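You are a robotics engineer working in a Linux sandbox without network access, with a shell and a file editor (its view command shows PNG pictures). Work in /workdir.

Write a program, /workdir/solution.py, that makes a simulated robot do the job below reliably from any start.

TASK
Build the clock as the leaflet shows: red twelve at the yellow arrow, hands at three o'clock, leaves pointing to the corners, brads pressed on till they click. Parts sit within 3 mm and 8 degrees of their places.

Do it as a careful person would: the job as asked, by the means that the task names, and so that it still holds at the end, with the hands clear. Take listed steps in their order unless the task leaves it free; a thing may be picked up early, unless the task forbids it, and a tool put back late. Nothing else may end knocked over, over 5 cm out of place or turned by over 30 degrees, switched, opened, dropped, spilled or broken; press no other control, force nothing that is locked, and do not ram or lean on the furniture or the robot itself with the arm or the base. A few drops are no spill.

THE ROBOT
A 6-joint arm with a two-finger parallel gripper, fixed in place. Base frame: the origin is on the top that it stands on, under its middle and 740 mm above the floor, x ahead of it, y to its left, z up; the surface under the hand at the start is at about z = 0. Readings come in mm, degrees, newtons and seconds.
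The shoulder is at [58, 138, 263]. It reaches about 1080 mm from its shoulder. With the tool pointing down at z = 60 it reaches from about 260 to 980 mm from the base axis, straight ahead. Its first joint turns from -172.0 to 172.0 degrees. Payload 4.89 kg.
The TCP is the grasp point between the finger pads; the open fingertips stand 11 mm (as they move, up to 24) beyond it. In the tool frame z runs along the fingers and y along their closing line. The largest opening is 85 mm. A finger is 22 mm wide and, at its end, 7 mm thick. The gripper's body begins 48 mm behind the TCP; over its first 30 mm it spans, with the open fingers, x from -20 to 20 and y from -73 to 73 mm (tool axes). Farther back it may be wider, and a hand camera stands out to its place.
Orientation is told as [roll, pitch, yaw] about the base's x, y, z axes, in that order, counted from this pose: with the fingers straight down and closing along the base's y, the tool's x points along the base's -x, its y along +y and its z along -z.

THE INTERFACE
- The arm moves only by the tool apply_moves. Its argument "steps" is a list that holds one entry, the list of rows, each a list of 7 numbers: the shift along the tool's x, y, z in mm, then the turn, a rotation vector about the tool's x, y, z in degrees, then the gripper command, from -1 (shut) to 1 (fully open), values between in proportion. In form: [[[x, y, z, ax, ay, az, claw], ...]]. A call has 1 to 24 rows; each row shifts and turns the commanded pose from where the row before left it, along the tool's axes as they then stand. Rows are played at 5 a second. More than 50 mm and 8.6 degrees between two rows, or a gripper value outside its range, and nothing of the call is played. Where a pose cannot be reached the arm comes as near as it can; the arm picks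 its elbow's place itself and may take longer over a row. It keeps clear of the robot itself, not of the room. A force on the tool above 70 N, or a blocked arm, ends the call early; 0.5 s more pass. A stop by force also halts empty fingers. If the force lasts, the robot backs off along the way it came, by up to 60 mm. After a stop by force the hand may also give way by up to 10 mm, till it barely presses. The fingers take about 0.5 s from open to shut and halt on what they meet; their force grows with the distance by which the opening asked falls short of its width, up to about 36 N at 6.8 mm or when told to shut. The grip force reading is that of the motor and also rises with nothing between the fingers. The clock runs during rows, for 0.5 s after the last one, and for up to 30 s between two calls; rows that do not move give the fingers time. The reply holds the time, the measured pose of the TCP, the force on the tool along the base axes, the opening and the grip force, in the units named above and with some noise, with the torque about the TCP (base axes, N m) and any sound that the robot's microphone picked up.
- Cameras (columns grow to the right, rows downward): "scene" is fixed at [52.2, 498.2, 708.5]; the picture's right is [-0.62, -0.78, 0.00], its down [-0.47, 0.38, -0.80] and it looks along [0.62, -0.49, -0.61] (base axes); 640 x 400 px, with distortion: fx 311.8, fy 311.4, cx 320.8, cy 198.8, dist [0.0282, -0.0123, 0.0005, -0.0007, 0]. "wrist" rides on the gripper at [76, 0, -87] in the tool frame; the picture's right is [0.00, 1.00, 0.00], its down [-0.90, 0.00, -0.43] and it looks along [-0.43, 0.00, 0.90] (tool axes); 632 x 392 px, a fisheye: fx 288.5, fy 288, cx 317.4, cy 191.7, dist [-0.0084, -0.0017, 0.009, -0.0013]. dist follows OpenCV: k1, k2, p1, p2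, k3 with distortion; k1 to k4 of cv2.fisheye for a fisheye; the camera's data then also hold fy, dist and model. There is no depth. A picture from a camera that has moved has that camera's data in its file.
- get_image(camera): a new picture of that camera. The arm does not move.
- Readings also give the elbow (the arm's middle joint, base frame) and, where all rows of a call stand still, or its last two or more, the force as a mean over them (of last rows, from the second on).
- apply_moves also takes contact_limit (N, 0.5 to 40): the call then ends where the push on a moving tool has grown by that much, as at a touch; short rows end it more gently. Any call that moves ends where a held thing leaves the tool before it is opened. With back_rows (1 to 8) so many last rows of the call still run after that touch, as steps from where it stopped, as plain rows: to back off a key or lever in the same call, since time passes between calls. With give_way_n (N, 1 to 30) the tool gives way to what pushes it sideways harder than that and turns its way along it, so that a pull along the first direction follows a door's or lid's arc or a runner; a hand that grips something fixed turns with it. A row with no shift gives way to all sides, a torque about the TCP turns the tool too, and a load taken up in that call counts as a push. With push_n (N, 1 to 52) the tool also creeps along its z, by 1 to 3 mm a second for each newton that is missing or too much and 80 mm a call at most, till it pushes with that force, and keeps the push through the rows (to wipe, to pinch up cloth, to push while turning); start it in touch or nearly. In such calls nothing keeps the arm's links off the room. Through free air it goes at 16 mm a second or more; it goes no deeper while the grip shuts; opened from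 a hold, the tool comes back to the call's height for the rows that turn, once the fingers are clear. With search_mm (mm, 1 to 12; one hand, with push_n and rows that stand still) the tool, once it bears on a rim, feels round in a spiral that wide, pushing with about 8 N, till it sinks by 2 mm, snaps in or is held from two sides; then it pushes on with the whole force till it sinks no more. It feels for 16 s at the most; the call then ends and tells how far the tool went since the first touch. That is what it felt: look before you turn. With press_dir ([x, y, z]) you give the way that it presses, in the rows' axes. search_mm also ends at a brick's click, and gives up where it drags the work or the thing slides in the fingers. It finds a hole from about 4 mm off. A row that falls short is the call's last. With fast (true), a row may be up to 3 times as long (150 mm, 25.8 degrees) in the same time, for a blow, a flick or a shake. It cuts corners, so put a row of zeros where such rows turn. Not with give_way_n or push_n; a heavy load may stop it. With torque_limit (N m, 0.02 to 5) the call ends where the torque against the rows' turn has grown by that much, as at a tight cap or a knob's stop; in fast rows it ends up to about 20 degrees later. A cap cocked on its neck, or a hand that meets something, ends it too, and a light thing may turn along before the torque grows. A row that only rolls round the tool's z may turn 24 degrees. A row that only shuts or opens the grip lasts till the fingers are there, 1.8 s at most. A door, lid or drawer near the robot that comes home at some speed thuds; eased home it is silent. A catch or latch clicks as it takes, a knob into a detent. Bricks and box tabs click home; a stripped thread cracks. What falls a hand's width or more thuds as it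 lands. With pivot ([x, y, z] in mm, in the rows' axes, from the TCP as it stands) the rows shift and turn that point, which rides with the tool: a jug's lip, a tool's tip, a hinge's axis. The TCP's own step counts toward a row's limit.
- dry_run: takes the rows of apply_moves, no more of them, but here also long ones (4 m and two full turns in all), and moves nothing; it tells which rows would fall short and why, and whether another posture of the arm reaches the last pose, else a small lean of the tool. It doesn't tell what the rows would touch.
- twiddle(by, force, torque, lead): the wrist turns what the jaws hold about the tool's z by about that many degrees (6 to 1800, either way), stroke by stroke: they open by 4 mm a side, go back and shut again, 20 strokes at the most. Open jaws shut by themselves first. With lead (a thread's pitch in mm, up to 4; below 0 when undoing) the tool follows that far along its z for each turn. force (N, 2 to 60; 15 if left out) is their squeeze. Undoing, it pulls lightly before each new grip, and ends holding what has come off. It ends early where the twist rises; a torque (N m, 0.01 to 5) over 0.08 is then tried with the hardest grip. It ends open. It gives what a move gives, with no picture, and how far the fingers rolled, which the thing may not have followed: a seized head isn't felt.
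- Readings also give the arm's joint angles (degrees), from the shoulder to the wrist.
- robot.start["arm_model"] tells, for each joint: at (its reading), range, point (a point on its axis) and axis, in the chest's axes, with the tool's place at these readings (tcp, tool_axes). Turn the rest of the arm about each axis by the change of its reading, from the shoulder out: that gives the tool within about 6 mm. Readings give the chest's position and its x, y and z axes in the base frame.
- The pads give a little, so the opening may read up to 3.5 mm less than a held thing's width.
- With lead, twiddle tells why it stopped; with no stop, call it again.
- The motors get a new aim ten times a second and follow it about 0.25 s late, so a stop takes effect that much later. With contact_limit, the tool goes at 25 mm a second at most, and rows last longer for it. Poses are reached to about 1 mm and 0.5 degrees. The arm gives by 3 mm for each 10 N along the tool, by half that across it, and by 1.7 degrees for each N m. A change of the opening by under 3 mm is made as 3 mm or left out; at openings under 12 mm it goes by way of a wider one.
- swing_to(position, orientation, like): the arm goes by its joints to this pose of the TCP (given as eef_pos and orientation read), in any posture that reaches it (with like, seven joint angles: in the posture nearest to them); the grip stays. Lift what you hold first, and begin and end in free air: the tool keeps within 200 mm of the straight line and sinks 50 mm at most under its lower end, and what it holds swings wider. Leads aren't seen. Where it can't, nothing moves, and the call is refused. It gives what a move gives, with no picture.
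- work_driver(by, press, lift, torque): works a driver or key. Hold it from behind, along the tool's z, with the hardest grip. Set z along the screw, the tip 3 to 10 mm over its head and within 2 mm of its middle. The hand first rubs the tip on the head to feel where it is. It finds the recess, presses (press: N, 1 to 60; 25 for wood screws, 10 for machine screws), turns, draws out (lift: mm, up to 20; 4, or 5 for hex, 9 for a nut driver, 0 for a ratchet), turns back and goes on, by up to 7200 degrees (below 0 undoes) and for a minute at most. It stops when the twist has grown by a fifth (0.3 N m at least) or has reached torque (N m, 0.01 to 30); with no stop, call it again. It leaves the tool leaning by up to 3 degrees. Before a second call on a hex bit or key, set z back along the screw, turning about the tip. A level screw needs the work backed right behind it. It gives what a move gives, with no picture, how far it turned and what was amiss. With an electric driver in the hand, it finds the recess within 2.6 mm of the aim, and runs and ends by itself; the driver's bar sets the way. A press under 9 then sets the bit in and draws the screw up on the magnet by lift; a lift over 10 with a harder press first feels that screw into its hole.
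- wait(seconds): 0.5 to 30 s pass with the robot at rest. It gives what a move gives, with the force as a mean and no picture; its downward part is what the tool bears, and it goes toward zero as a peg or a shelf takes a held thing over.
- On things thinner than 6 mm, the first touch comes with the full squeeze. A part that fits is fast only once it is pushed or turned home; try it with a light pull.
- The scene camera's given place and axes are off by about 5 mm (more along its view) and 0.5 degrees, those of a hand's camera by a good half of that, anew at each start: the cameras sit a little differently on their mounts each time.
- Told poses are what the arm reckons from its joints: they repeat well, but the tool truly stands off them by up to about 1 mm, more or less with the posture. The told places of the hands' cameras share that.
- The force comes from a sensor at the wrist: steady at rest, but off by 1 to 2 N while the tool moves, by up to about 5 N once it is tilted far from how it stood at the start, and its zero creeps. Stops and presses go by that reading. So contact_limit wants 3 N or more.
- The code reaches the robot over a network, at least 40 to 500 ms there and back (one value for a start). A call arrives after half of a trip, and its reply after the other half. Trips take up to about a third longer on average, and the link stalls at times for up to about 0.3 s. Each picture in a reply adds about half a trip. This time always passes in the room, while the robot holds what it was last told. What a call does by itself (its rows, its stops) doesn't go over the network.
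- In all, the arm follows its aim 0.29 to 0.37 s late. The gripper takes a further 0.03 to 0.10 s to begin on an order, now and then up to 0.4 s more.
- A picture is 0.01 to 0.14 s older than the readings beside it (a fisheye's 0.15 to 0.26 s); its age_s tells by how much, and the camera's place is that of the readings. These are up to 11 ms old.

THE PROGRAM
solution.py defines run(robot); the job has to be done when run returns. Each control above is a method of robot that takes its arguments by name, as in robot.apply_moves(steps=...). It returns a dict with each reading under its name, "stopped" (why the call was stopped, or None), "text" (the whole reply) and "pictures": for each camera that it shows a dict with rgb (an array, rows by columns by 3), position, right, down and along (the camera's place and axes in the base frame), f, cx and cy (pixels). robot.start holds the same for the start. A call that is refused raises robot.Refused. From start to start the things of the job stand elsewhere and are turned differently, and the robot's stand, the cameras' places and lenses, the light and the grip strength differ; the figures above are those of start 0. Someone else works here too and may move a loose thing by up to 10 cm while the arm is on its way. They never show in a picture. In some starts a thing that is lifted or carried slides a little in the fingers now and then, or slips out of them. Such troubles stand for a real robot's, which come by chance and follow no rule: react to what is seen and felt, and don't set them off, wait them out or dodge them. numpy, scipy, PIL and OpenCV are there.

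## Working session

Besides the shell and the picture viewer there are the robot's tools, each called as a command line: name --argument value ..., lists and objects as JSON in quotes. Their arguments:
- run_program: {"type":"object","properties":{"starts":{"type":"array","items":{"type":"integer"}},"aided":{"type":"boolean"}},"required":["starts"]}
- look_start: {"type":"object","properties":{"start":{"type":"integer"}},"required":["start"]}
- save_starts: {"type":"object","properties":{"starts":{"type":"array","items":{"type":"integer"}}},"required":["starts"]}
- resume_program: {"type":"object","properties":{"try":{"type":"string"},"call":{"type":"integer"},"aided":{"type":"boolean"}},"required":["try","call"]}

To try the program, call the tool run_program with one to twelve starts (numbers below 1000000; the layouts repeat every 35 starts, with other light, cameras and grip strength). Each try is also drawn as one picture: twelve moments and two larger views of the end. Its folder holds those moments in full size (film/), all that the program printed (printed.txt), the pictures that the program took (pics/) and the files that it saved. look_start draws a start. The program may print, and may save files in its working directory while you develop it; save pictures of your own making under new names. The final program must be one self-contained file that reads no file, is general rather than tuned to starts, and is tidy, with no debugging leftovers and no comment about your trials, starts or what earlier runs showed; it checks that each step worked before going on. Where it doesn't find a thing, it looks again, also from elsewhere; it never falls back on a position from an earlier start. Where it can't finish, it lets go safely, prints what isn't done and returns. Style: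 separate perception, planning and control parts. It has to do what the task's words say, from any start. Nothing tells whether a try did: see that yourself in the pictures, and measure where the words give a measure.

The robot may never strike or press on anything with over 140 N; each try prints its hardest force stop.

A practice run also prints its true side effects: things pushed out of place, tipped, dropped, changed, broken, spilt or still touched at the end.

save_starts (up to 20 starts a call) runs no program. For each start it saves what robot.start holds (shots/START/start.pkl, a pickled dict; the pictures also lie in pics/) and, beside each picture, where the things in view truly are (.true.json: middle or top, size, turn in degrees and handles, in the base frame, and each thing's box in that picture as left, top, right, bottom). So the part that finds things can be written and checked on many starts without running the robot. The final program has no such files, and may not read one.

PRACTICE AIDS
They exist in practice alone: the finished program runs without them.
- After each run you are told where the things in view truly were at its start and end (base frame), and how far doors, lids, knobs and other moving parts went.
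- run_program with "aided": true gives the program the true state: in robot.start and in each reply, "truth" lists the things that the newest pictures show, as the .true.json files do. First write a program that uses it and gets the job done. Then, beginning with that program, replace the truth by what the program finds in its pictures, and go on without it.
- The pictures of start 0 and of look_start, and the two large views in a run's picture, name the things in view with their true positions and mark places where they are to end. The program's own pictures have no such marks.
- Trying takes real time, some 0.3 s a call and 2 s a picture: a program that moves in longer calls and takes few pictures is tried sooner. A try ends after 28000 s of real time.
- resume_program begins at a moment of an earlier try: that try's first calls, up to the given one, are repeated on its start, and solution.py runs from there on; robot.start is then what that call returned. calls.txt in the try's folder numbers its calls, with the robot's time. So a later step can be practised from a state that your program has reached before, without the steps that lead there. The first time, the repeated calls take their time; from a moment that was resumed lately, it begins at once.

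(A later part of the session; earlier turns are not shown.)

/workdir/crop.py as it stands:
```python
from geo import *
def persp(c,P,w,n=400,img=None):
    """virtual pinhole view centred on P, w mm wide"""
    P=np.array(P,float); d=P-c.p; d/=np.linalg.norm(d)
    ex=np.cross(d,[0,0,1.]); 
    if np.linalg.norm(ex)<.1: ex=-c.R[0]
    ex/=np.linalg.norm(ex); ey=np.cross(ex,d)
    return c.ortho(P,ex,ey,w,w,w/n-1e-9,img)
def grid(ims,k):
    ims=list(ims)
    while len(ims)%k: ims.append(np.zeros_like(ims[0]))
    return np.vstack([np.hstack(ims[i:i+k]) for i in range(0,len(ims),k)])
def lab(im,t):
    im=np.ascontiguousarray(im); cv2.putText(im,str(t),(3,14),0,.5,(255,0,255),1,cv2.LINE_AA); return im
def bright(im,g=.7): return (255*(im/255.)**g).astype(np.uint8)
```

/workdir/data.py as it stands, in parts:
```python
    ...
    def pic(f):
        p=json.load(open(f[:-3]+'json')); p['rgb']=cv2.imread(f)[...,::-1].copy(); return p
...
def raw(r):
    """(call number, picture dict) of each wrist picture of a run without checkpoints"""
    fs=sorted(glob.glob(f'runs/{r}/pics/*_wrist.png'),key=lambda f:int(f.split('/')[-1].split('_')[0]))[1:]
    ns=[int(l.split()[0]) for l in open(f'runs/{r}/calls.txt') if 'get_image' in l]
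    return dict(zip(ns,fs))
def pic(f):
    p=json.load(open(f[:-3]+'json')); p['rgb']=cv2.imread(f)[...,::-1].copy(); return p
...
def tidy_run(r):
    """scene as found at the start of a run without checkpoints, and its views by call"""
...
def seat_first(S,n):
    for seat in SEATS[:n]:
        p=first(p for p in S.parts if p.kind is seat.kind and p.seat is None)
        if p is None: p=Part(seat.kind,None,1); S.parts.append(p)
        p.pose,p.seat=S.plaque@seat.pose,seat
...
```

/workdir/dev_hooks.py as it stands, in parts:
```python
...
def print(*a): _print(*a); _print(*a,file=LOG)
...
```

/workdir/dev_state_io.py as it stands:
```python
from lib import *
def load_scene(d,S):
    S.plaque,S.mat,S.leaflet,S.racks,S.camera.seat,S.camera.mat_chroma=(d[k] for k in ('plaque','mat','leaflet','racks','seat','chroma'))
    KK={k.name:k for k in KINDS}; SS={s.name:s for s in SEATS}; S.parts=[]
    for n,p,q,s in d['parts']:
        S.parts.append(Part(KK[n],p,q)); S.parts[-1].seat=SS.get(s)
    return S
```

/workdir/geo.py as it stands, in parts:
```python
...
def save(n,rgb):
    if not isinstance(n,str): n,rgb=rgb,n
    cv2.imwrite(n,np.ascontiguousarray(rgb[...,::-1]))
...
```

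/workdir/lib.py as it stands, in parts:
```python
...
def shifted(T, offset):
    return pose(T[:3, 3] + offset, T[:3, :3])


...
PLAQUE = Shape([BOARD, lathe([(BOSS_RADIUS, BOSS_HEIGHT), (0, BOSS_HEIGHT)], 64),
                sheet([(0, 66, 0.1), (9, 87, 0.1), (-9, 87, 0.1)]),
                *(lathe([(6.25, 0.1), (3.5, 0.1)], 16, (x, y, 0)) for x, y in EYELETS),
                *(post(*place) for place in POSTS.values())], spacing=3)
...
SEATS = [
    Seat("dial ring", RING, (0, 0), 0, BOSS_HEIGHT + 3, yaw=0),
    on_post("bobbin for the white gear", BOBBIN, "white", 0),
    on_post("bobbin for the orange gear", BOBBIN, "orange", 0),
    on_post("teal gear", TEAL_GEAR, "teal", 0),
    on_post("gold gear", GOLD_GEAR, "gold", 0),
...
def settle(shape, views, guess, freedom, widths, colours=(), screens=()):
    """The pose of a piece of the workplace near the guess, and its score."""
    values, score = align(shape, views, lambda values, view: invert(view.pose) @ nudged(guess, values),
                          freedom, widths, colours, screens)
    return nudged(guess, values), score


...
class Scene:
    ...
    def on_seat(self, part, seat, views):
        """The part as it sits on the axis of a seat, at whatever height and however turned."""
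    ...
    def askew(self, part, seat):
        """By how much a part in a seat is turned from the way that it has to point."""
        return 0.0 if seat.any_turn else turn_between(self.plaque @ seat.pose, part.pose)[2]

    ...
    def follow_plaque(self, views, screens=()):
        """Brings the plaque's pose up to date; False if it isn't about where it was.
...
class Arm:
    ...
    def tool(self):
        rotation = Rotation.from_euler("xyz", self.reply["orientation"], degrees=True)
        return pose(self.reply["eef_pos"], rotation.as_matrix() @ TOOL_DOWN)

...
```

run_program --starts '[401,402,403,404,405,406]'

```text
start 401: the program ran to its end; ended at 1093 s after 751 calls; force stops 0; side effects: none; picture: runs/062_start401/film.png
truly, at the start (base frame, mm): clock plaque middle [442.0, 53.0, 35.0], turned -135.0 degrees; cream dial ring middle [283.0, -120.0, 12.0], turned -95.0 degrees; short hour hand middle [565.0, 218.0, 13.0], turned -45.0 degrees; long minute hand middle [632.0, 285.0, 12.0], turned -45.0 degrees; gold gear middle [682.0, 95.0, 14.0], turned -135.0 degrees; teal gear middle [602.0, 189.0, 14.0], turned 63.0 degrees; orange gear middle [748.0, 151.0, 14.0], turned -44.0 degrees; wooden bobbin middle [768.0, 339.0, 7.0], turned -93.0 degrees; white gear middle [690.0, 211.0, 14.0], turned 138.0 degrees; wooden bobbin middle [652.0, 261.0, 15.0], turned -4.0 degrees; red cast flower middle [279.0, -399.0, 16.0], turned -90.0 degrees; yellow cast flower middle [286.0, -315.0, 28.0], turned -135.0 degrees; red cast flower middle [361.0, -347.0, 16.0], turned 60.0 degrees; blue cast flower middle [435.0, -166.0, 28.0], turned -135.0 degrees; green leaf sprig middle [173.0, -193.0, 26.0], turned 135.0 degrees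; green leaf sprig middle [179.0, -323.0, 15.0], turned 28.0 degrees
truly, at the end (base frame, mm): clock plaque middle [442.0, 53.0, 35.0], turned -135.0 degrees; cream dial ring middle [442.0, 53.0, 32.0], turned -136.0 degrees; short hour hand middle [432.0, 43.0, 43.0], turned 135.0 degrees; long minute hand middle [458.0, 36.0, 51.0], turned -134.0 degrees; gold gear middle [547.0, 84.0, 34.0], turned -135.0 degrees; teal gear middle [468.0, 160.0, 34.0], turned 65.0 degrees; orange gear middle [502.0, 117.0, 47.0], turned -44.0 degrees; wooden bobbin middle [502.0, 117.0, 35.0], turned -139.0 degrees; white gear middle [530.0, 43.0, 47.0], turned 123.0 degrees; wooden bobbin middle [529.0, 43.0, 35.0], turned -39.0 degrees; red cast flower middle [392.0, -37.0, 30.0], turned -75.0 degrees; yellow cast flower middle [354.0, 2.0, 30.0], turned -150.0 degrees; red cast flower middle [352.0, 59.0, 30.0], turned -26.0 degrees; blue cast flower middle [448.0, -38.0, 30.0], turned -133.0 degrees; green leaf sprig middle [417.0, -90.0, 28.0], turned 178.0 degrees; green leaf sprig middle [299.0, 29.0, 28.0], turned 91.0 degrees
minute hand: the part does not seem to lie as it did
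lower leaves: the part did not go into its seat
The clock is built.

start 402: the program ran to its end; ended at 1066 s after 741 calls; force stops 0; side effects: none; picture: runs/062_start402/film.png
truly, at the start (base frame, mm): clock plaque middle [442.0, 53.0, 35.0], turned -135.0 degrees; cream dial ring middle [283.0, -120.0, 12.0], turned -95.0 degrees; short hour hand middle [565.0, 218.0, 13.0], turned -45.0 degrees; long minute hand middle [631.0, 285.0, 12.0], turned -45.0 degrees; gold gear middle [682.0, 95.0, 14.0], turned -135.0 degrees; teal gear middle [598.0, 202.0, 14.0], turned -166.0 degrees; orange gear middle [686.0, 242.0, 14.0], turned 135.0 degrees; wooden bobbin middle [713.0, 318.0, 15.0], turned 73.0 degrees; white gear middle [825.0, 105.0, 6.0], turned -96.0 degrees; wooden bobbin middle [762.0, 136.0, 15.0], turned -55.0 degrees; red cast flower middle [348.0, -345.0, 16.0], turned -112.0 degrees; yellow cast flower middle [310.0, -410.0, 16.0], turned 30.0 degrees; red cast flower middle [251.0, -356.0, 16.0], turned 114.0 degrees; blue cast flower middle [435.0, -166.0, 28.0], turned -135.0 degrees; green leaf sprig middle [173.0, -193.0, 26.0], turned 135.0 degrees; green leaf sprig middle [195.0, -289.0, 9.0], turned -40.0 degrees
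truly, at the end (base frame, mm): clock plaque middle [442.0, 53.0, 35.0], turned -135.0 degrees; cream dial ring middle [443.0, 52.0, 32.0], turned -136.0 degrees; short hour hand middle [431.0, 45.0, 43.0], turned 131.0 degrees; long minute hand middle [460.0, 38.0, 51.0], turned -130.0 degrees; gold gear middle [547.0, 85.0, 34.0], turned -135.0 degrees; teal gear middle [468.0, 161.0, 34.0], turned -165.0 degrees; orange gear middle [502.0, 117.0, 47.0], turned 119.0 degrees; white gear middle [529.0, 43.0, 47.0], turned -111.0 degrees; wooden bobbin middle [502.0, 118.0, 35.0], turned -57.0 degrees; red cast flower middle [393.0, -36.0, 30.0], turned -101.0 degrees; yellow cast flower middle [354.0, 2.0, 30.0], turned 16.0 degrees; red cast flower middle [352.0, 58.0, 30.0], turned 129.0 degrees; blue cast flower middle [448.0, -38.0, 30.0], turned -136.0 degrees; green leaf sprig middle [418.0, -90.0, 28.0], turned 179.0 degrees; green leaf sprig middle [299.0, 29.0, 28.0], turned 92.0 degrees; silver brad middle [442.0, 53.0, 63.0], turned 54.0 degrees
brad of the teal gear: the part does not seem to lie as it did
upper leaves: the part has slipped out of the fingers
lower leaves: the part has slipped out of the fingers
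The clock is built.

start 403: the program ran to its end; ended at 1166 s after 862 calls; force stops 0; side effects: none; picture: runs/062_start403/film.png
truly, at the start (base frame, mm): clock plaque middle [513.0, 124.0, 35.0], turned -135.0 degrees; cream dial ring middle [354.0, -50.0, 12.0], turned -95.0 degrees; short hour hand middle [635.0, 289.0, 13.0], turned -45.0 degrees; long minute hand middle [702.0, 356.0, 12.0], turned -45.0 degrees; gold gear middle [753.0, 166.0, 14.0], turned -135.0 degrees; teal gear middle [689.0, 230.0, 14.0], turned -135.0 degrees; orange gear middle [936.0, 278.0, 14.0], turned 80.0 degrees; wooden bobbin middle [879.0, 227.0, 15.0], turned 173.0 degrees; white gear middle [759.0, 261.0, 14.0], turned 26.0 degrees; wooden bobbin middle [851.0, 399.0, 7.0], turned 103.0 degrees; red cast flower middle [429.0, -267.0, 16.0], turned -124.0 degrees; yellow cast flower middle [496.0, -206.0, 16.0], turned 138.0 degrees; red cast flower middle [333.0, -284.0, 24.0], turned 42.0 degrees; blue cast flower middle [506.0, -96.0, 28.0], turned -135.0 degrees; green leaf sprig middle [244.0, -122.0, 26.0], turned 135.0 degrees; green leaf sprig middle [250.0, -257.0, 12.0], turned 12.0 degrees
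truly, at the end (base frame, mm): clock plaque middle [513.0, 124.0, 35.0], turned -135.0 degrees; cream dial ring middle [512.0, 124.0, 32.0], turned -136.0 degrees; short hour hand middle [504.0, 114.0, 43.0], turned 135.0 degrees; long minute hand middle [529.0, 108.0, 51.0], turned -133.0 degrees; gold gear middle [618.0, 156.0, 34.0], turned -136.0 degrees; teal gear middle [540.0, 232.0, 34.0], turned -140.0 degrees; orange gear middle [574.0, 188.0, 47.0], turned 66.0 degrees; wooden bobbin middle [600.0, 114.0, 35.0], turned 172.0 degrees; white gear middle [600.0, 113.0, 47.0], turned 14.0 degrees; wooden bobbin middle [572.0, 188.0, 35.0], turned 66.0 degrees; red cast flower middle [423.0, 129.0, 30.0], turned -78.0 degrees; yellow cast flower middle [425.0, 74.0, 30.0], turned 150.0 degrees; red cast flower middle [463.0, 35.0, 30.0], turned 132.0 degrees; blue cast flower middle [518.0, 33.0, 30.0], turned -150.0 degrees; green leaf sprig middle [488.0, -19.0, 28.0], turned 174.0 degrees; green leaf sprig middle [370.0, 101.0, 28.0], turned 92.0 degrees
minute hand: the part has slipped out of the fingers
minute hand: the part has slipped out of the fingers
lower leaves: the jaws did not close on the part as planned
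lower leaves: the jaws did not close on the part as planned
lower leaves: the part did not go into its seat
The clock is built.

start 404: the program ran to its end; ended at 1211 s after 884 calls; force stops 0; side effects: none; picture: runs/062_start404/film.png
truly, at the start (base frame, mm): clock plaque middle [513.0, 124.0, 35.0], turned -135.0 degrees; cream dial ring middle [354.0, -50.0, 12.0], turned -95.0 degrees; short hour hand middle [635.0, 289.0, 13.0], turned -45.0 degrees; long minute hand middle [702.0, 356.0, 12.0], turned -45.0 degrees; gold gear middle [753.0, 166.0, 14.0], turned -135.0 degrees; teal gear middle [689.0, 230.0, 14.0], turned -135.0 degrees; orange gear middle [867.0, 372.0, 13.0], turned 166.0 degrees; wooden bobbin middle [844.0, 214.0, 15.0], turned 143.0 degrees; white gear middle [735.0, 339.0, 14.0], turned 180.0 degrees; wooden bobbin middle [796.0, 261.0, 15.0], turned -28.0 degrees; red cast flower middle [457.0, -240.0, 16.0], turned 131.0 degrees; yellow cast flower middle [357.0, -244.0, 28.0], turned -135.0 degrees; red cast flower middle [355.0, -321.0, 16.0], turned -25.0 degrees; blue cast flower middle [536.0, -76.0, 19.0], turned 135.0 degrees; green leaf sprig middle [244.0, -122.0, 26.0], turned 135.0 degrees; green leaf sprig middle [293.0, -172.0, 26.0], turned 135.0 degrees
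truly, at the end (base frame, mm): clock plaque middle [513.0, 124.0, 35.0], turned -135.0 degrees; cream dial ring middle [514.0, 124.0, 32.0], turned -135.0 degrees; short hour hand middle [504.0, 115.0, 43.0], turned 138.0 degrees; long minute hand middle [528.0, 107.0, 51.0], turned -136.0 degrees; gold gear middle [618.0, 156.0, 34.0], turned -135.0 degrees; teal gear middle [539.0, 233.0, 34.0], turned -136.0 degrees; orange gear middle [573.0, 188.0, 47.0], turned 137.0 degrees; white gear middle [600.0, 114.0, 47.0], turned 163.0 degrees; wooden bobbin middle [573.0, 189.0, 35.0], turned -27.0 degrees; red cast flower middle [463.0, 35.0, 30.0], turned 161.0 degrees; yellow cast flower middle [425.0, 73.0, 30.0], turned -90.0 degrees; red cast flower middle [423.0, 128.0, 30.0], turned 34.0 degrees; blue cast flower middle [519.0, 33.0, 30.0], turned 179.0 degrees; green leaf sprig middle [488.0, -19.0, 28.0], turned 178.0 degrees; green leaf sprig middle [370.0, 100.0, 28.0], turned 93.0 degrees; silver brad middle [513.0, 124.0, 63.0], turned 123.0 degrees
hour hand: the part has slipped out of the fingers
brad of the gold gear: the part has slipped out of the fingers
The clock is built.

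start 405: the program ran to its end; ended at 1002 s after 737 calls; force stops 0; side effects: none; picture: runs/062_start405/film.png
truly, at the start (base frame, mm): clock plaque middle [442.0, 53.0, 35.0], turned -135.0 degrees; cream dial ring middle [283.0, -120.0, 12.0], turned -95.0 degrees; short hour hand middle [565.0, 218.0, 13.0], turned -45.0 degrees; long minute hand middle [631.0, 285.0, 12.0], turned -45.0 degrees; gold gear middle [672.0, 132.0, 14.0], turned -96.0 degrees; teal gear middle [578.0, 162.0, 14.0], turned 41.0 degrees; orange gear middle [718.0, 220.0, 14.0], turned -129.0 degrees; wooden bobbin middle [791.0, 260.0, 15.0], turned -16.0 degrees; white gear middle [876.0, 188.0, 11.0], turned 30.0 degrees; wooden bobbin middle [757.0, 99.0, 15.0], turned 86.0 degrees; red cast flower middle [359.0, -199.0, 24.0], turned -86.0 degrees; yellow cast flower middle [348.0, -361.0, 16.0], turned 48.0 degrees; red cast flower middle [243.0, -359.0, 16.0], turned 162.0 degrees; blue cast flower middle [435.0, -166.0, 28.0], turned -135.0 degrees; green leaf sprig middle [173.0, -193.0, 26.0], turned 135.0 degrees; green leaf sprig middle [210.0, -258.0, 20.0], turned 5.0 degrees
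truly, at the end (base frame, mm): clock plaque middle [442.0, 53.0, 35.0], turned -135.0 degrees; cream dial ring middle [442.0, 53.0, 32.0], turned -136.0 degrees; short hour hand middle [433.0, 43.0, 43.0], turned 135.0 degrees; long minute hand middle [459.0, 37.0, 51.0], turned -133.0 degrees; gold gear middle [548.0, 84.0, 34.0], turned -97.0 degrees; teal gear middle [469.0, 161.0, 34.0], turned 40.0 degrees; orange gear middle [502.0, 117.0, 47.0], turned -129.0 degrees; wooden bobbin middle [530.0, 42.0, 35.0], turned -36.0 degrees; white gear middle [530.0, 43.0, 47.0], turned 57.0 degrees; wooden bobbin middle [502.0, 117.0, 35.0], turned 130.0 degrees; red cast flower middle [394.0, -36.0, 30.0], turned -85.0 degrees; yellow cast flower middle [354.0, 2.0, 30.0], turned 18.0 degrees; red cast flower middle [352.0, 58.0, 30.0], turned 177.0 degrees; blue cast flower middle [449.0, -38.0, 30.0], turned -135.0 degrees; green leaf sprig middle [418.0, -90.0, 28.0], turned 179.0 degrees; green leaf sprig middle [300.0, 29.0, 28.0], turned 90.0 degrees
brad of the orange gear: the part does not seem to lie as it did
The clock is built.

start 406: the program ran to its end; ended at 1576 s after 974 calls; force stops 0; side effects: none; picture: runs/062_start406/film.png
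truly, at the start (base frame, mm): clock plaque middle [396.0, 8.0, 35.0], turned -135.0 degrees; cream dial ring middle [237.0, -165.0, 12.0], turned -95.0 degrees; short hour hand middle [519.0, 173.0, 13.0], turned -45.0 degrees; long minute hand middle [586.0, 240.0, 12.0], turned -45.0 degrees; gold gear middle [637.0, 51.0, 14.0], turned -135.0 degrees; teal gear middle [573.0, 114.0, 14.0], turned -135.0 degrees; orange gear middle [660.0, 167.0, 14.0], turned -52.0 degrees; wooden bobbin middle [670.0, 232.0, 15.0], turned 125.0 degrees; white gear middle [825.0, 191.0, 11.0], turned 101.0 degrees; wooden bobbin middle [872.0, 153.0, 7.0], turned -106.0 degrees; red cast flower middle [340.0, -260.0, 28.0], turned -135.0 degrees; yellow cast flower middle [300.0, -402.0, 16.0], turned -146.0 degrees; red cast flower middle [354.0, -381.0, 16.0], turned 108.0 degrees; blue cast flower middle [389.0, -211.0, 28.0], turned -135.0 degrees; green leaf sprig middle [128.0, -238.0, 26.0], turned 135.0 degrees; green leaf sprig middle [134.0, -334.0, 16.0], turned 170.0 degrees
truly, at the end (base frame, mm): clock plaque middle [396.0, 8.0, 35.0], turned -135.0 degrees; cream dial ring middle [397.0, 7.0, 32.0], turned -135.0 degrees; short hour hand middle [386.0, -1.0, 43.0], turned 135.0 degrees; long minute hand middle [413.0, -8.0, 51.0], turned -134.0 degrees; gold gear middle [501.0, 40.0, 34.0], turned -134.0 degrees; teal gear middle [422.0, 116.0, 34.0], turned -135.0 degrees; orange gear middle [456.0, 72.0, 47.0], turned -67.0 degrees; wooden bobbin middle [483.0, -2.0, 35.0], turned 96.0 degrees; white gear middle [483.0, -2.0, 47.0], turned 42.0 degrees; wooden bobbin middle [456.0, 72.0, 35.0], turned -126.0 degrees; red cast flower middle [347.0,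 -81.0, 30.0], turned -179.0 degrees; yellow cast flower middle [308.0, -42.0, 30.0], turned 166.0 degrees; red cast flower middle [307.0, 13.0, 30.0], turned 91.0 degrees; blue cast flower middle [402.0, -82.0, 30.0], turned -135.0 degrees; green leaf sprig middle [372.0, -135.0, 28.0], turned 178.0 degrees; green leaf sprig middle [253.0, -15.0, 28.0], turned 92.0 degrees
brad of the hands: there is no way to grip the part
lower leaves: the part did not go into its seat
lower leaves: the part did not go into its seat
The clock is built.
```

```bash
cd /workdir; ls runs/062_start401 runs/062_start401/film; for s in 401 402 403 404 405 406; do echo $s $(grep -c -i "click\|snap" runs/062_start$s/calls.txt); done; head -5 runs/062_start401/calls.txt
```

```text
runs/062_start401:
calls.txt
film
film.png
pics
printed.txt
solution.py

runs/062_start401/film:
00_0s.png
01_46s.png
02_70s.png
03_139s.png
04_201s.png
05_283s.png
06_352s.png
07_486s.png
08_664s.png
09_866s.png
10_963s.png
11_1093s.png
401 0
402 0
403 0
404 0
405 0
406 0
1 1.4 s apply_moves
2 1.6 s dry_run
3 3.9 s apply_moves
4 4.1 s get_image
5 4.5 s dry_run
```

View /workdir/runs/062_start406/film.png

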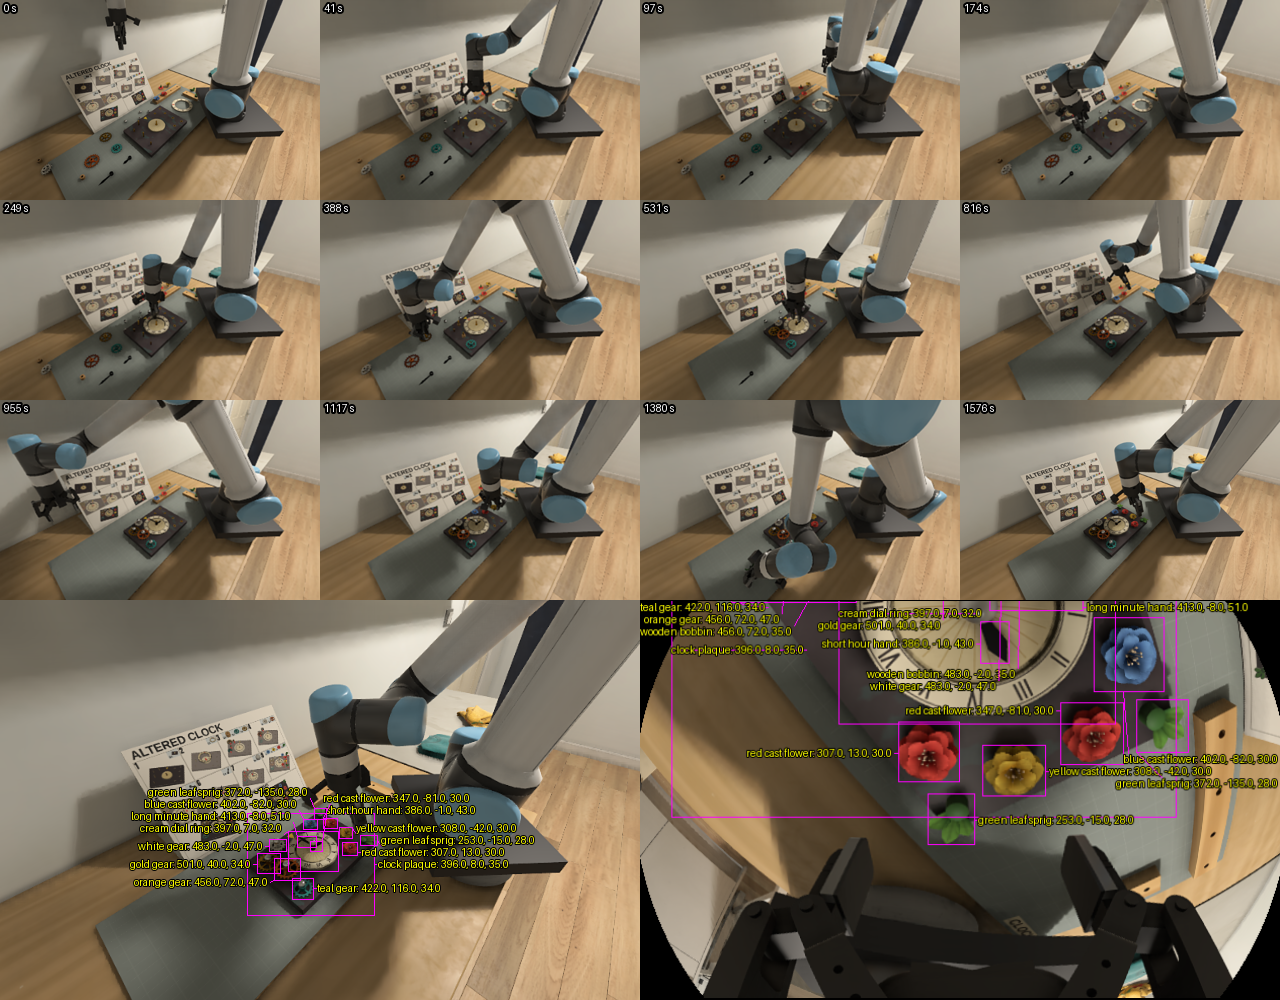

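```bash
cd /workdir && cat > t_end.py <<'E'
import lib,sys; lib.note=lambda *a:None
from data import *
ims=[]
for d in sorted(glob.glob(f'runs/{sys.argv[1]}_*')):
    R=raw(d[5:]); ns=list(R)
    ims.append(lab(bright(pic(R[ns[-6]])['rgb'][0:392,60:572]).copy(),d[5:]))
save('v/a.png',grid(ims,3))
E
python3 t_end.py 062; for s in 401 402 403 404 405 406; do tail -1 runs/062_start$s/calls.txt; done; grep -v "apply_moves$\|dry_run$\|get_image$" runs/062_start403/calls.txt | head -20
```

```text
751 1092.8 s apply_moves
741 1065.5 s apply_moves
862 1166.1 s apply_moves
884 1210.6 s apply_moves
737 1001.5 s apply_moves
974 1575.7 s apply_moves
```

View /workdir/v/a.png

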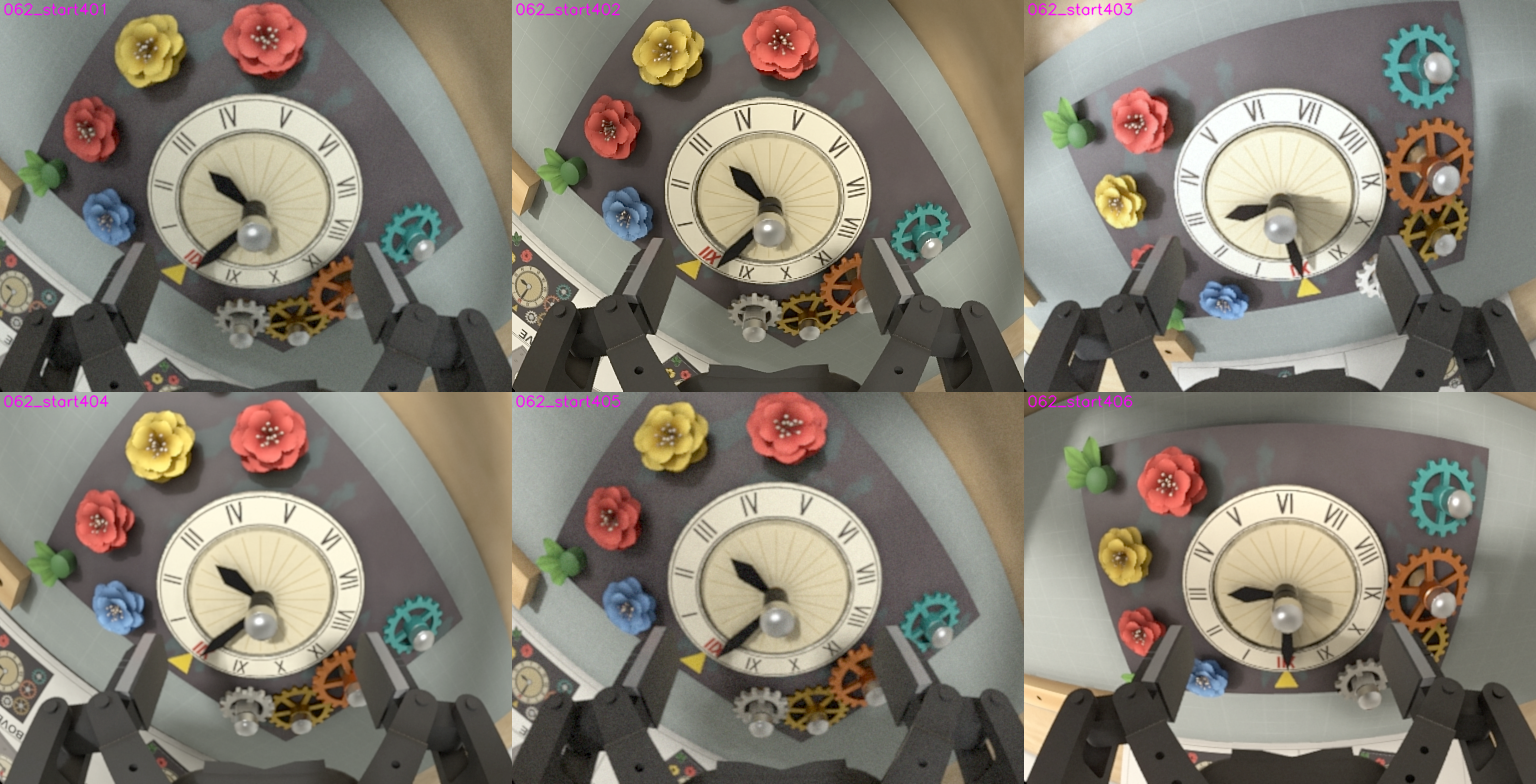

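run_program --starts '[407,408,409,410,411,412]'

```text
start 407: the program ran to its end; ended at 1037 s after 774 calls; force stops 0; side effects: none; picture: runs/063_start407/film.png
truly, at the start (base frame, mm): clock plaque middle [442.0, 53.0, 35.0], turned -135.0 degrees; cream dial ring middle [283.0, -120.0, 12.0], turned -95.0 degrees; short hour hand middle [565.0, 218.0, 13.0], turned -45.0 degrees; long minute hand middle [631.0, 285.0, 12.0], turned -45.0 degrees; gold gear middle [682.0, 95.0, 14.0], turned -135.0 degrees; teal gear middle [619.0, 159.0, 14.0], turned -135.0 degrees; orange gear middle [661.0, 223.0, 14.0], turned 106.0 degrees; wooden bobbin middle [800.0, 172.0, 15.0], turned 110.0 degrees; white gear middle [867.0, 226.0, 13.0], turned 75.0 degrees; wooden bobbin middle [796.0, 313.0, 7.0], turned 33.0 degrees; red cast flower middle [418.0, -286.0, 16.0], turned 1.0 degrees; yellow cast flower middle [362.0, -318.0, 16.0], turned 101.0 degrees; red cast flower middle [264.0, -294.0, 19.0], turned 104.0 degrees; blue cast flower middle [435.0, -166.0, 28.0], turned -135.0 degrees; green leaf sprig middle [173.0, -193.0, 26.0], turned 135.0 degrees; green leaf sprig middle [310.0, -405.0, 15.0], turned 86.0 degrees
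truly, at the end (base frame, mm): clock plaque middle [442.0, 53.0, 35.0], turned -135.0 degrees; cream dial ring middle [442.0, 53.0, 32.0], turned -136.0 degrees; short hour hand middle [433.0, 44.0, 43.0], turned 135.0 degrees; long minute hand middle [459.0, 37.0, 51.0], turned -135.0 degrees; gold gear middle [547.0, 85.0, 34.0], turned -135.0 degrees; teal gear middle [469.0, 162.0, 34.0], turned -134.0 degrees; orange gear middle [502.0, 118.0, 47.0], turned 91.0 degrees; wooden bobbin middle [529.0, 44.0, 35.0], turned 98.0 degrees; white gear middle [530.0, 43.0, 47.0], turned 10.0 degrees; wooden bobbin middle [503.0, 118.0, 35.0], turned -24.0 degrees; red cast flower middle [353.0, 58.0, 30.0], turned -43.0 degrees; yellow cast flower middle [354.0, 2.0, 30.0], turned 89.0 degrees; red cast flower middle [392.0, -35.0, 30.0], turned -150.0 degrees; blue cast flower middle [448.0, -38.0, 30.0], turned -137.0 degrees; green leaf sprig middle [418.0, -90.0, 28.0], turned 178.0 degrees; green leaf sprig middle [300.0, 30.0, 28.0], turned 92.0 degrees
The clock is built.

start 408: the program ran to its end; ended at 1075 s after 737 calls; force stops 0; side effects: none; picture: runs/063_start408/film.png
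truly, at the start (base frame, mm): clock plaque middle [450.0, -275.0, 35.0], turned -180.0 degrees; cream dial ring middle [215.0, -285.0, 12.0], turned -140.0 degrees; short hour hand middle [654.0, -245.0, 13.0], turned -90.0 degrees; long minute hand middle [748.0, -245.0, 12.0], turned -90.0 degrees; gold gear middle [650.0, -415.0, 14.0], turned -180.0 degrees; teal gear middle [628.0, -281.0, 14.0], turned 3.0 degrees; orange gear middle [796.0, -501.0, 10.0], turned 47.0 degrees; wooden bobbin middle [705.0, -367.0, 15.0], turned 30.0 degrees; white gear middle [821.0, -292.0, 14.0], turned -147.0 degrees; wooden bobbin middle [800.0, -355.0, 15.0], turned 98.0 degrees; red cast flower middle [124.0, -495.0, 16.0], turned -177.0 degrees; yellow cast flower middle [69.0, -471.0, 24.0], turned -20.0 degrees; red cast flower middle [191.0, -465.0, 24.0], turned -78.0 degrees; blue cast flower middle [290.0, -425.0, 28.0], turned 180.0 degrees; green leaf sprig middle [54.0, -364.0, 23.0], turned -105.0 degrees; silver brad middle [558.0, -412.0, 14.0], turned -123.0 degrees
truly, at the end (base frame, mm): clock plaque middle [450.0, -275.0, 35.0], turned 180.0 degrees; cream dial ring middle [450.0, -276.0, 32.0], turned 180.0 degrees; short hour hand middle [436.0, -275.0, 43.0], turned 88.0 degrees; long minute hand middle [450.0, -298.0, 51.0], turned -180.0 degrees; gold gear middle [547.0, -327.0, 34.0], turned 180.0 degrees; teal gear middle [545.0, -217.0, 34.0], turned 3.0 degrees; orange gear middle [538.0, -273.0, 47.0], turned 47.0 degrees; wooden bobbin middle [504.0, -344.0, 35.0], turned 23.0 degrees; white gear middle [506.0, -344.0, 47.0], turned -160.0 degrees; wooden bobbin middle [539.0, -272.0, 35.0], turned 83.0 degrees; red cast flower middle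 [391.0, -209.0, 30.0], turned -118.0 degrees; yellow cast flower middle [352.0, -248.0, 30.0], turned 25.0 degrees; red cast flower middle [353.0, -304.0, 30.0], turned -47.0 degrees; blue cast flower middle [390.0, -343.0, 30.0], turned 165.0 degrees; green leaf sprig middle [331.0, -360.0, 28.0], turned 133.0 degrees; green leaf sprig middle [333.0, -191.0, 28.0], turned 48.0 degrees
The clock is built.

start 409: the program ran to its end; ended at 1332 s after 820 calls; force stops 0; side effects: none; picture: runs/063_start409/film.png
truly, at the start (base frame, mm): clock plaque middle [446.0, -265.0, 35.0], turned -179.0 degrees; cream dial ring middle [211.0, -279.0, 12.0], turned -139.0 degrees; short hour hand middle [649.0, -232.0, 13.0], turned -89.0 degrees; long minute hand middle [743.0, -231.0, 12.0], turned -89.0 degrees; gold gear middle [648.0, -402.0, 14.0], turned -179.0 degrees; teal gear middle [647.0, -312.0, 14.0], turned -179.0 degrees; orange gear middle [845.0, -482.0, 10.0], turned 142.0 degrees; wooden bobbin middle [852.0, -335.0, 15.0], turned 151.0 degrees; white gear middle [757.0, -307.0, 14.0], turned -136.0 degrees; wooden bobbin middle [851.0, -300.0, 15.0], turned -70.0 degrees; red cast flower middle [218.0, -419.0, 28.0], turned -179.0 degrees; yellow cast flower middle [102.0, -479.0, 16.0], turned 37.0 degrees; red cast flower middle [183.0, -491.0, 16.0], turned 173.0 degrees; blue cast flower middle [288.0, -418.0, 28.0], turned -179.0 degrees; green leaf sprig middle [82.0, -255.0, 26.0], turned 91.0 degrees; green leaf sprig middle [82.0, -330.0, 21.0], turned -69.0 degrees
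truly, at the end (base frame, mm): clock plaque middle [436.0, -236.0, 35.0], turned -179.0 degrees; cream dial ring middle [435.0, -236.0, 32.0], turned -178.0 degrees; short hour hand middle [423.0, -236.0, 43.0], turned 89.0 degrees; long minute hand middle [437.0, -259.0, 51.0], turned -179.0 degrees; gold gear middle [534.0, -286.0, 34.0], turned -179.0 degrees; teal gear middle [530.0, -176.0, 34.0], turned -178.0 degrees; orange gear middle [524.0, -231.0, 47.0], turned 144.0 degrees; wooden bobbin middle [492.0, -304.0, 35.0], turned 139.0 degrees; white gear middle [492.0, -304.0, 47.0], turned -152.0 degrees; wooden bobbin middle [524.0, -231.0, 35.0], turned -86.0 degrees; red cast flower middle [340.0, -266.0, 30.0], turned -146.0 degrees; yellow cast flower middle [338.0, -212.0, 30.0], turned 68.0 degrees; red cast flower middle [375.0, -170.0, 30.0], turned -157.0 degrees; blue cast flower middle [378.0, -306.0, 30.0], turned 168.0 degrees; green leaf sprig middle [319.0, -323.0, 28.0], turned 134.0 degrees; green leaf sprig middle [317.0, -156.0, 28.0], turned 48.0 degrees
brad of the hands: the part has slipped out of the fingers
upper leaves: the jaws did not close on the part as planned
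lower leaves: the jaws did not close on the part as planned
The clock is built.

start 410: the program ran to its end; ended at 877 s after 705 calls; force stops 0; side effects: none; picture: runs/063_start410/film.png
truly, at the start (base frame, mm): clock plaque middle [513.0, 124.0, 35.0], turned -135.0 degrees; cream dial ring middle [354.0, -49.0, 12.0], turned -95.0 degrees; short hour hand middle [635.0, 289.0, 13.0], turned -45.0 degrees; long minute hand middle [702.0, 356.0, 12.0], turned -45.0 degrees; gold gear middle [753.0, 166.0, 14.0], turned -135.0 degrees; teal gear middle [648.0, 247.0, 14.0], turned -19.0 degrees; orange gear middle [856.0, 186.0, 14.0], turned -142.0 degrees; wooden bobbin middle [786.0, 368.0, 15.0], turned 47.0 degrees; white gear middle [877.0, 315.0, 14.0], turned -116.0 degrees; wooden bobbin middle [793.0, 251.0, 15.0], turned 78.0 degrees; red cast flower middle [467.0, -231.0, 16.0], turned -162.0 degrees; yellow cast flower middle [262.0, -228.0, 16.0], turned 85.0 degrees; red cast flower middle [364.0, -327.0, 16.0], turned 34.0 degrees; blue cast flower middle [506.0, -95.0, 28.0], turned -135.0 degrees; green leaf sprig middle [244.0, -122.0, 26.0], turned 135.0 degrees; green leaf sprig middle [294.0, -172.0, 26.0], turned 135.0 degrees
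truly, at the end (base frame, mm): clock plaque middle [513.0, 124.0, 35.0], turned -135.0 degrees; cream dial ring middle [513.0, 124.0, 32.0], turned -136.0 degrees; short hour hand middle [504.0, 114.0, 43.0], turned 135.0 degrees; long minute hand middle [529.0, 107.0, 51.0], turned -136.0 degrees; gold gear middle [619.0, 156.0, 34.0], turned -135.0 degrees; teal gear middle [539.0, 233.0, 34.0], turned -18.0 degrees; orange gear middle [573.0, 188.0, 47.0], turned -143.0 degrees; wooden bobbin middle [600.0, 114.0, 35.0], turned 22.0 degrees; white gear middle [600.0, 114.0, 47.0], turned -130.0 degrees; wooden bobbin middle [573.0, 189.0, 35.0], turned 71.0 degrees; red cast flower middle [424.0, 129.0, 30.0], turned -116.0 degrees; yellow cast flower middle [425.0, 73.0, 30.0], turned -171.0 degrees; red cast flower middle [464.0, 35.0, 30.0], turned 79.0 degrees; blue cast flower middle [519.0, 33.0, 30.0], turned -149.0 degrees; green leaf sprig middle [488.0, -20.0, 28.0], turned 178.0 degrees; green leaf sprig middle [370.0, 100.0, 28.0], turned 92.0 degrees
The clock is built.

start 411: the program ran to its end; ended at 1296 s after 785 calls; force stops 0; side effects: none; picture: runs/063_start411/film.png
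truly, at the start (base frame, mm): clock plaque middle [450.0, -275.0, 35.0], turned 180.0 degrees; cream dial ring middle [215.0, -285.0, 12.0], turned -140.0 degrees; short hour hand middle [654.0, -245.0, 13.0], turned -90.0 degrees; long minute hand middle [748.0, -245.0, 12.0], turned -90.0 degrees; gold gear middle [650.0, -415.0, 14.0], turned 180.0 degrees; teal gear middle [650.0, -325.0, 14.0], turned -180.0 degrees; orange gear middle [881.0, -442.0, 12.0], turned 44.0 degrees; wooden bobbin middle [727.0, -391.0, 15.0], turned -55.0 degrees; white gear middle [862.0, -300.0, 14.0], turned -165.0 degrees; wooden bobbin middle [768.0, -335.0, 15.0], turned 33.0 degrees; red cast flower middle [146.0, -487.0, 16.0], turned -9.0 degrees; yellow cast flower middle [55.0, -387.0, 24.0], turned 20.0 degrees; red cast flower middle [82.0, -474.0, 24.0], turned 113.0 degrees; blue cast flower middle [290.0, -425.0, 28.0], turned 180.0 degrees; green leaf sprig middle [86.0, -259.0, 26.0], turned 90.0 degrees; green leaf sprig middle [12.0, -482.0, 14.0], turned 158.0 degrees
truly, at the end (base frame, mm): clock plaque middle [450.0, -275.0, 35.0], turned 180.0 degrees; cream dial ring middle [450.0, -276.0, 32.0], turned 179.0 degrees; short hour hand middle [437.0, -275.0, 43.0], turned 92.0 degrees; long minute hand middle [450.0, -299.0, 51.0], turned -180.0 degrees; gold gear middle [546.0, -327.0, 34.0], turned 180.0 degrees; teal gear middle [545.0, -218.0, 34.0], turned 180.0 degrees; orange gear middle [538.0, -273.0, 47.0], turned -2.0 degrees; wooden bobbin middle [504.0, -344.0, 35.0], turned -56.0 degrees; white gear middle [505.0, -344.0, 47.0], turned -180.0 degrees; wooden bobbin middle [538.0, -273.0, 35.0], turned 22.0 degrees; red cast flower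 middle [390.0, -209.0, 30.0], turned 35.0 degrees; yellow cast flower middle [353.0, -249.0, 30.0], turned 97.0 degrees; red cast flower middle [352.0, -303.0, 30.0], turned 156.0 degrees; blue cast flower middle [390.0, -343.0, 30.0], turned 165.0 degrees; green leaf sprig middle [333.0, -191.0, 28.0], turned 47.0 degrees; silver brad middle [545.0, -217.0, 47.0], turned 177.0 degrees
brad of the orange gear: the part has slipped out of the fingers
lower leaves: the part does not seem to lie as it did
The clock is built.

start 412: the program ran to its end; ended at 1217 s after 723 calls; force stops 0; side effects: none; picture: runs/063_start412/film.png
truly, at the start (base frame, mm): clock plaque middle [510.0, 128.0, 35.0], turned -135.0 degrees; cream dial ring middle [351.0, -45.0, 12.0], turned -95.0 degrees; short hour hand middle [632.0, 294.0, 13.0], turned -45.0 degrees; long minute hand middle [699.0, 361.0, 12.0], turned -45.0 degrees; gold gear middle [725.0, 162.0, 14.0], turned 25.0 degrees; teal gear middle [686.0, 235.0, 14.0], turned -135.0 degrees; orange gear middle [860.0, 217.0, 14.0], turned 56.0 degrees; wooden bobbin middle [902.0, 304.0, 15.0], turned -136.0 degrees; white gear middle [779.0, 403.0, 14.0], turned -34.0 degrees; wooden bobbin middle [834.0, 321.0, 15.0], turned -177.0 degrees; red cast flower middle [404.0, -190.0, 28.0], turned -43.0 degrees; yellow cast flower middle [355.0, -240.0, 28.0], turned -135.0 degrees; red cast flower middle [281.0, -255.0, 16.0], turned -2.0 degrees; blue cast flower middle [503.0, -91.0, 28.0], turned -135.0 degrees; green leaf sprig middle [242.0, -119.0, 26.0], turned 135.0 degrees; green leaf sprig middle [445.0, -268.0, 14.0], turned 81.0 degrees
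truly, at the end (base frame, mm): clock plaque middle [510.0, 128.0, 35.0], turned -135.0 degrees; cream dial ring middle [511.0, 128.0, 32.0], turned -136.0 degrees; short hour hand middle [501.0, 119.0, 43.0], turned 134.0 degrees; long minute hand middle [526.0, 112.0, 51.0], turned -136.0 degrees; gold gear middle [615.0, 161.0, 34.0], turned 24.0 degrees; teal gear middle [536.0, 237.0, 34.0], turned -135.0 degrees; orange gear middle [570.0, 194.0, 47.0], turned 57.0 degrees; wooden bobbin middle [597.0, 119.0, 35.0], turned -156.0 degrees; white gear middle [598.0, 119.0, 47.0], turned -50.0 degrees; wooden bobbin middle [570.0, 194.0, 35.0], turned 157.0 degrees; red cast flower middle [460.0, 39.0, 30.0], turned -14.0 degrees; yellow cast flower middle [423.0, 77.0, 30.0], turned -90.0 degrees; red cast flower middle [421.0, 133.0, 30.0], turned 104.0 degrees; blue cast flower middle [516.0, 38.0, 30.0], turned -149.0 degrees; green leaf sprig middle [486.0, -15.0, 28.0], turned 178.0 degrees; green leaf sprig middle [368.0, 104.0, 28.0], turned 93.0 degrees
brad of the teal gear: the part does not seem to lie as it did
The clock is built.
```

```bash
cd /workdir; cmp solution.py runs/063_start412/solution.py && cmp solution.py runs/062_start401/solution.py && echo same; python3 t_end.py 063
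```

```text
same
```

View /workdir/v/a.png

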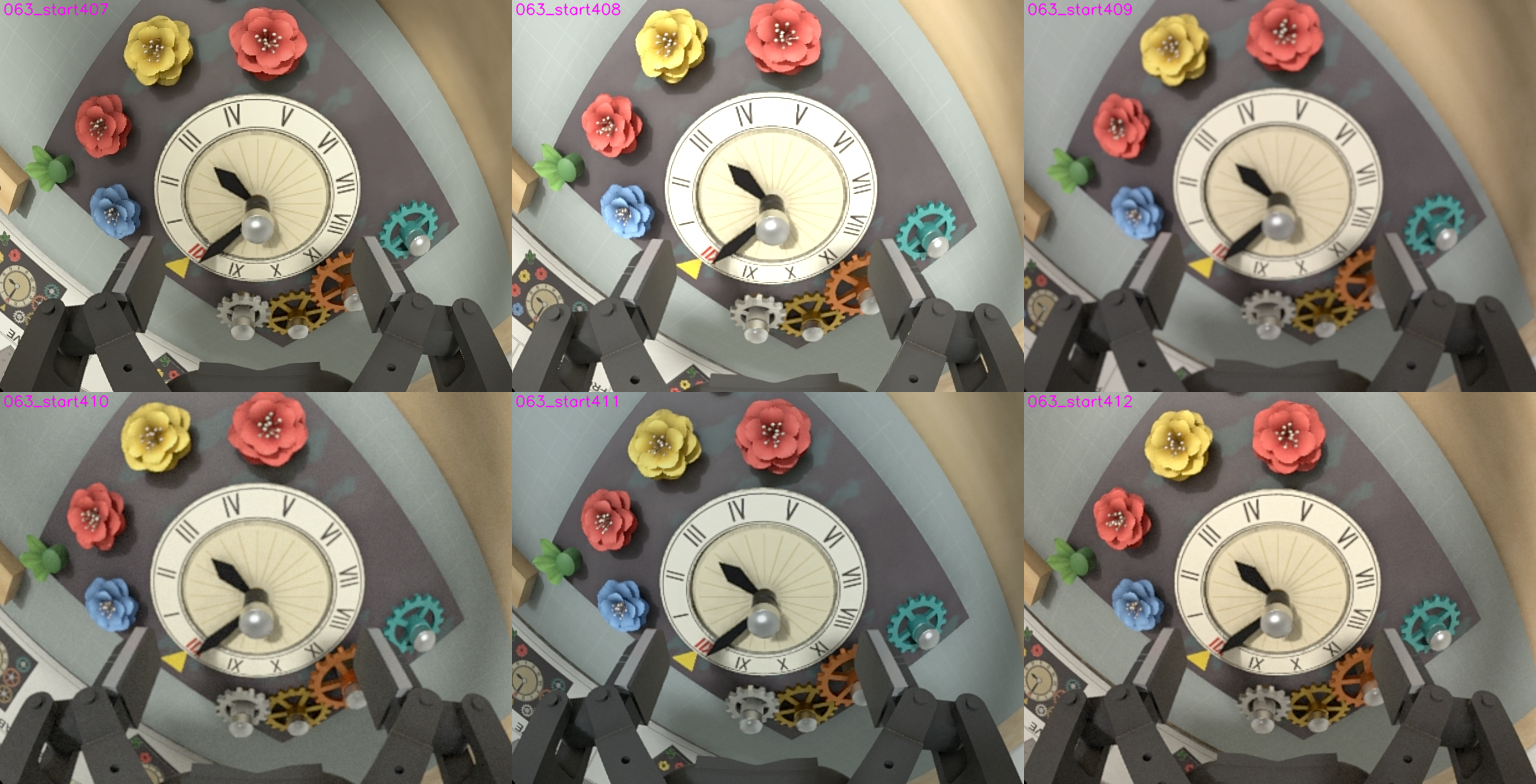

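View /workdir/runs/063_start411/film.png

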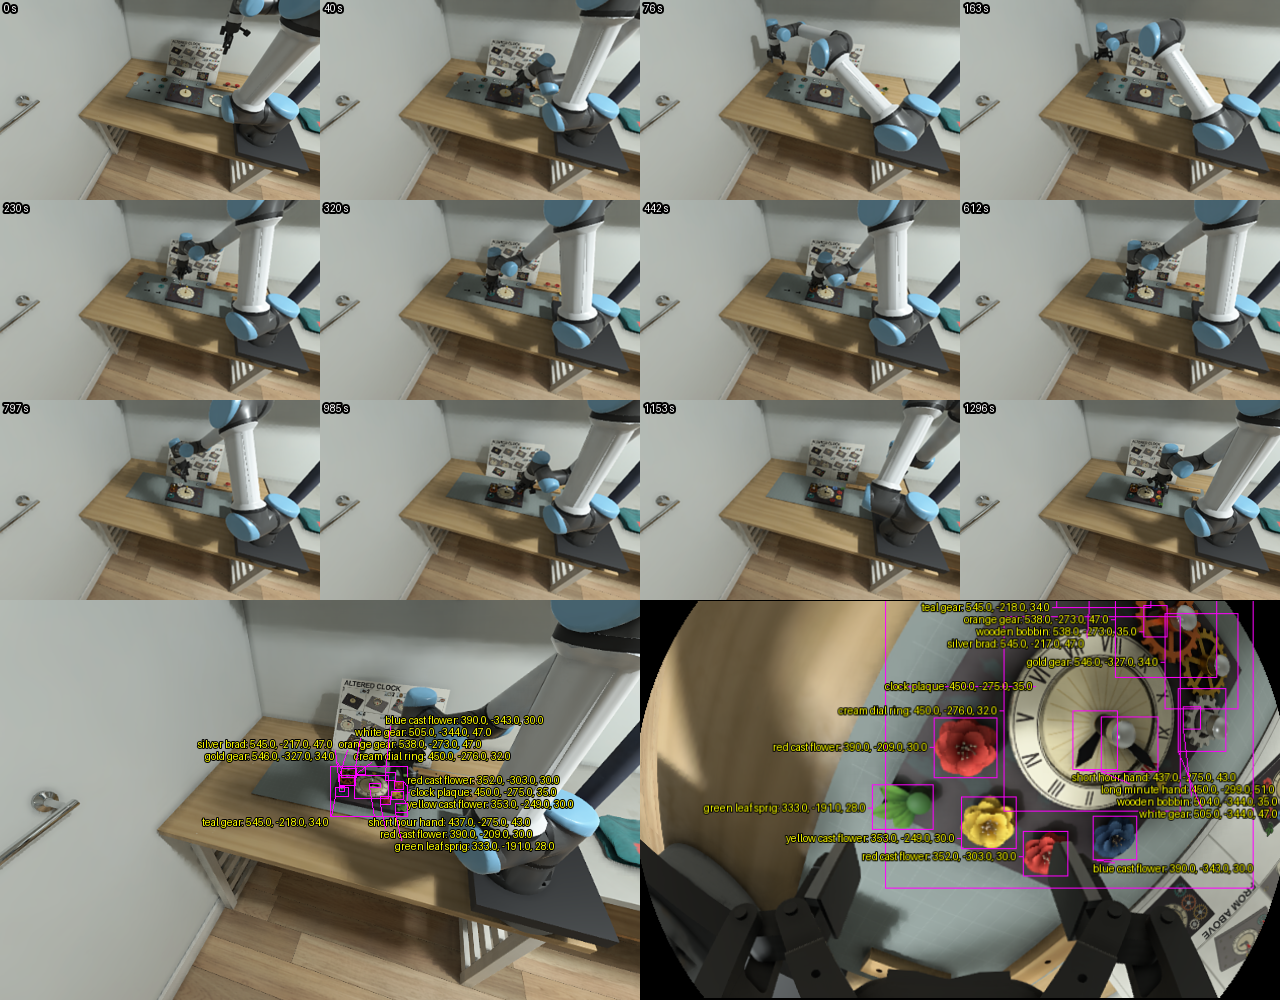

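```bash
cd /workdir && cat > t_b.py <<'E'
import lib; lib.note=lambda *a:None
from data import *
S,V=tidy_run('063_start411'); seat_first(S,20); vs=[V[n] for n in V.numbers[-4:-2]]; S.follow_plaque(vs)
p=[p for p in S.parts if p.seat is SEATS[18]][0]; q=S.on_seat(p,p.seat,vs); print('411 upper sprig',q.quality,(q.pose-p.pose)[:3,3],S.askew(q,p.seat))
S,V=tidy_run('063_start409'); A=S.plaque; B=shifted(A,np.array([-10,29,0.])); print(A[:3,3])
last=None
for n in V.numbers[3:70]:
    a,b=[settle(PLAQUE,[V[n]],T,[1,1,0,0,0,.5],(1.5,.5,.3))[1] for T in (A,B)]
    if max(a,b)>.4: print(n,'old' if a>b else 'new',V[n].tool[:3,3].round())
    if b>.4 and b>a and last: break
    last=b>.4 and b>a
E
OMP_NUM_THREADS=1 python3 t_b.py
```

```text
cal True
411 upper sprig 1.40423782940587 [-0.32  0.33  0.62] 0.6805616450623331
cal False
[ 436.74 -273.31   27.86]
41 new [ 372. -282.  336.]
90 new [  37. -364.  133.]
118 new [ 845. -477.   56.]
```

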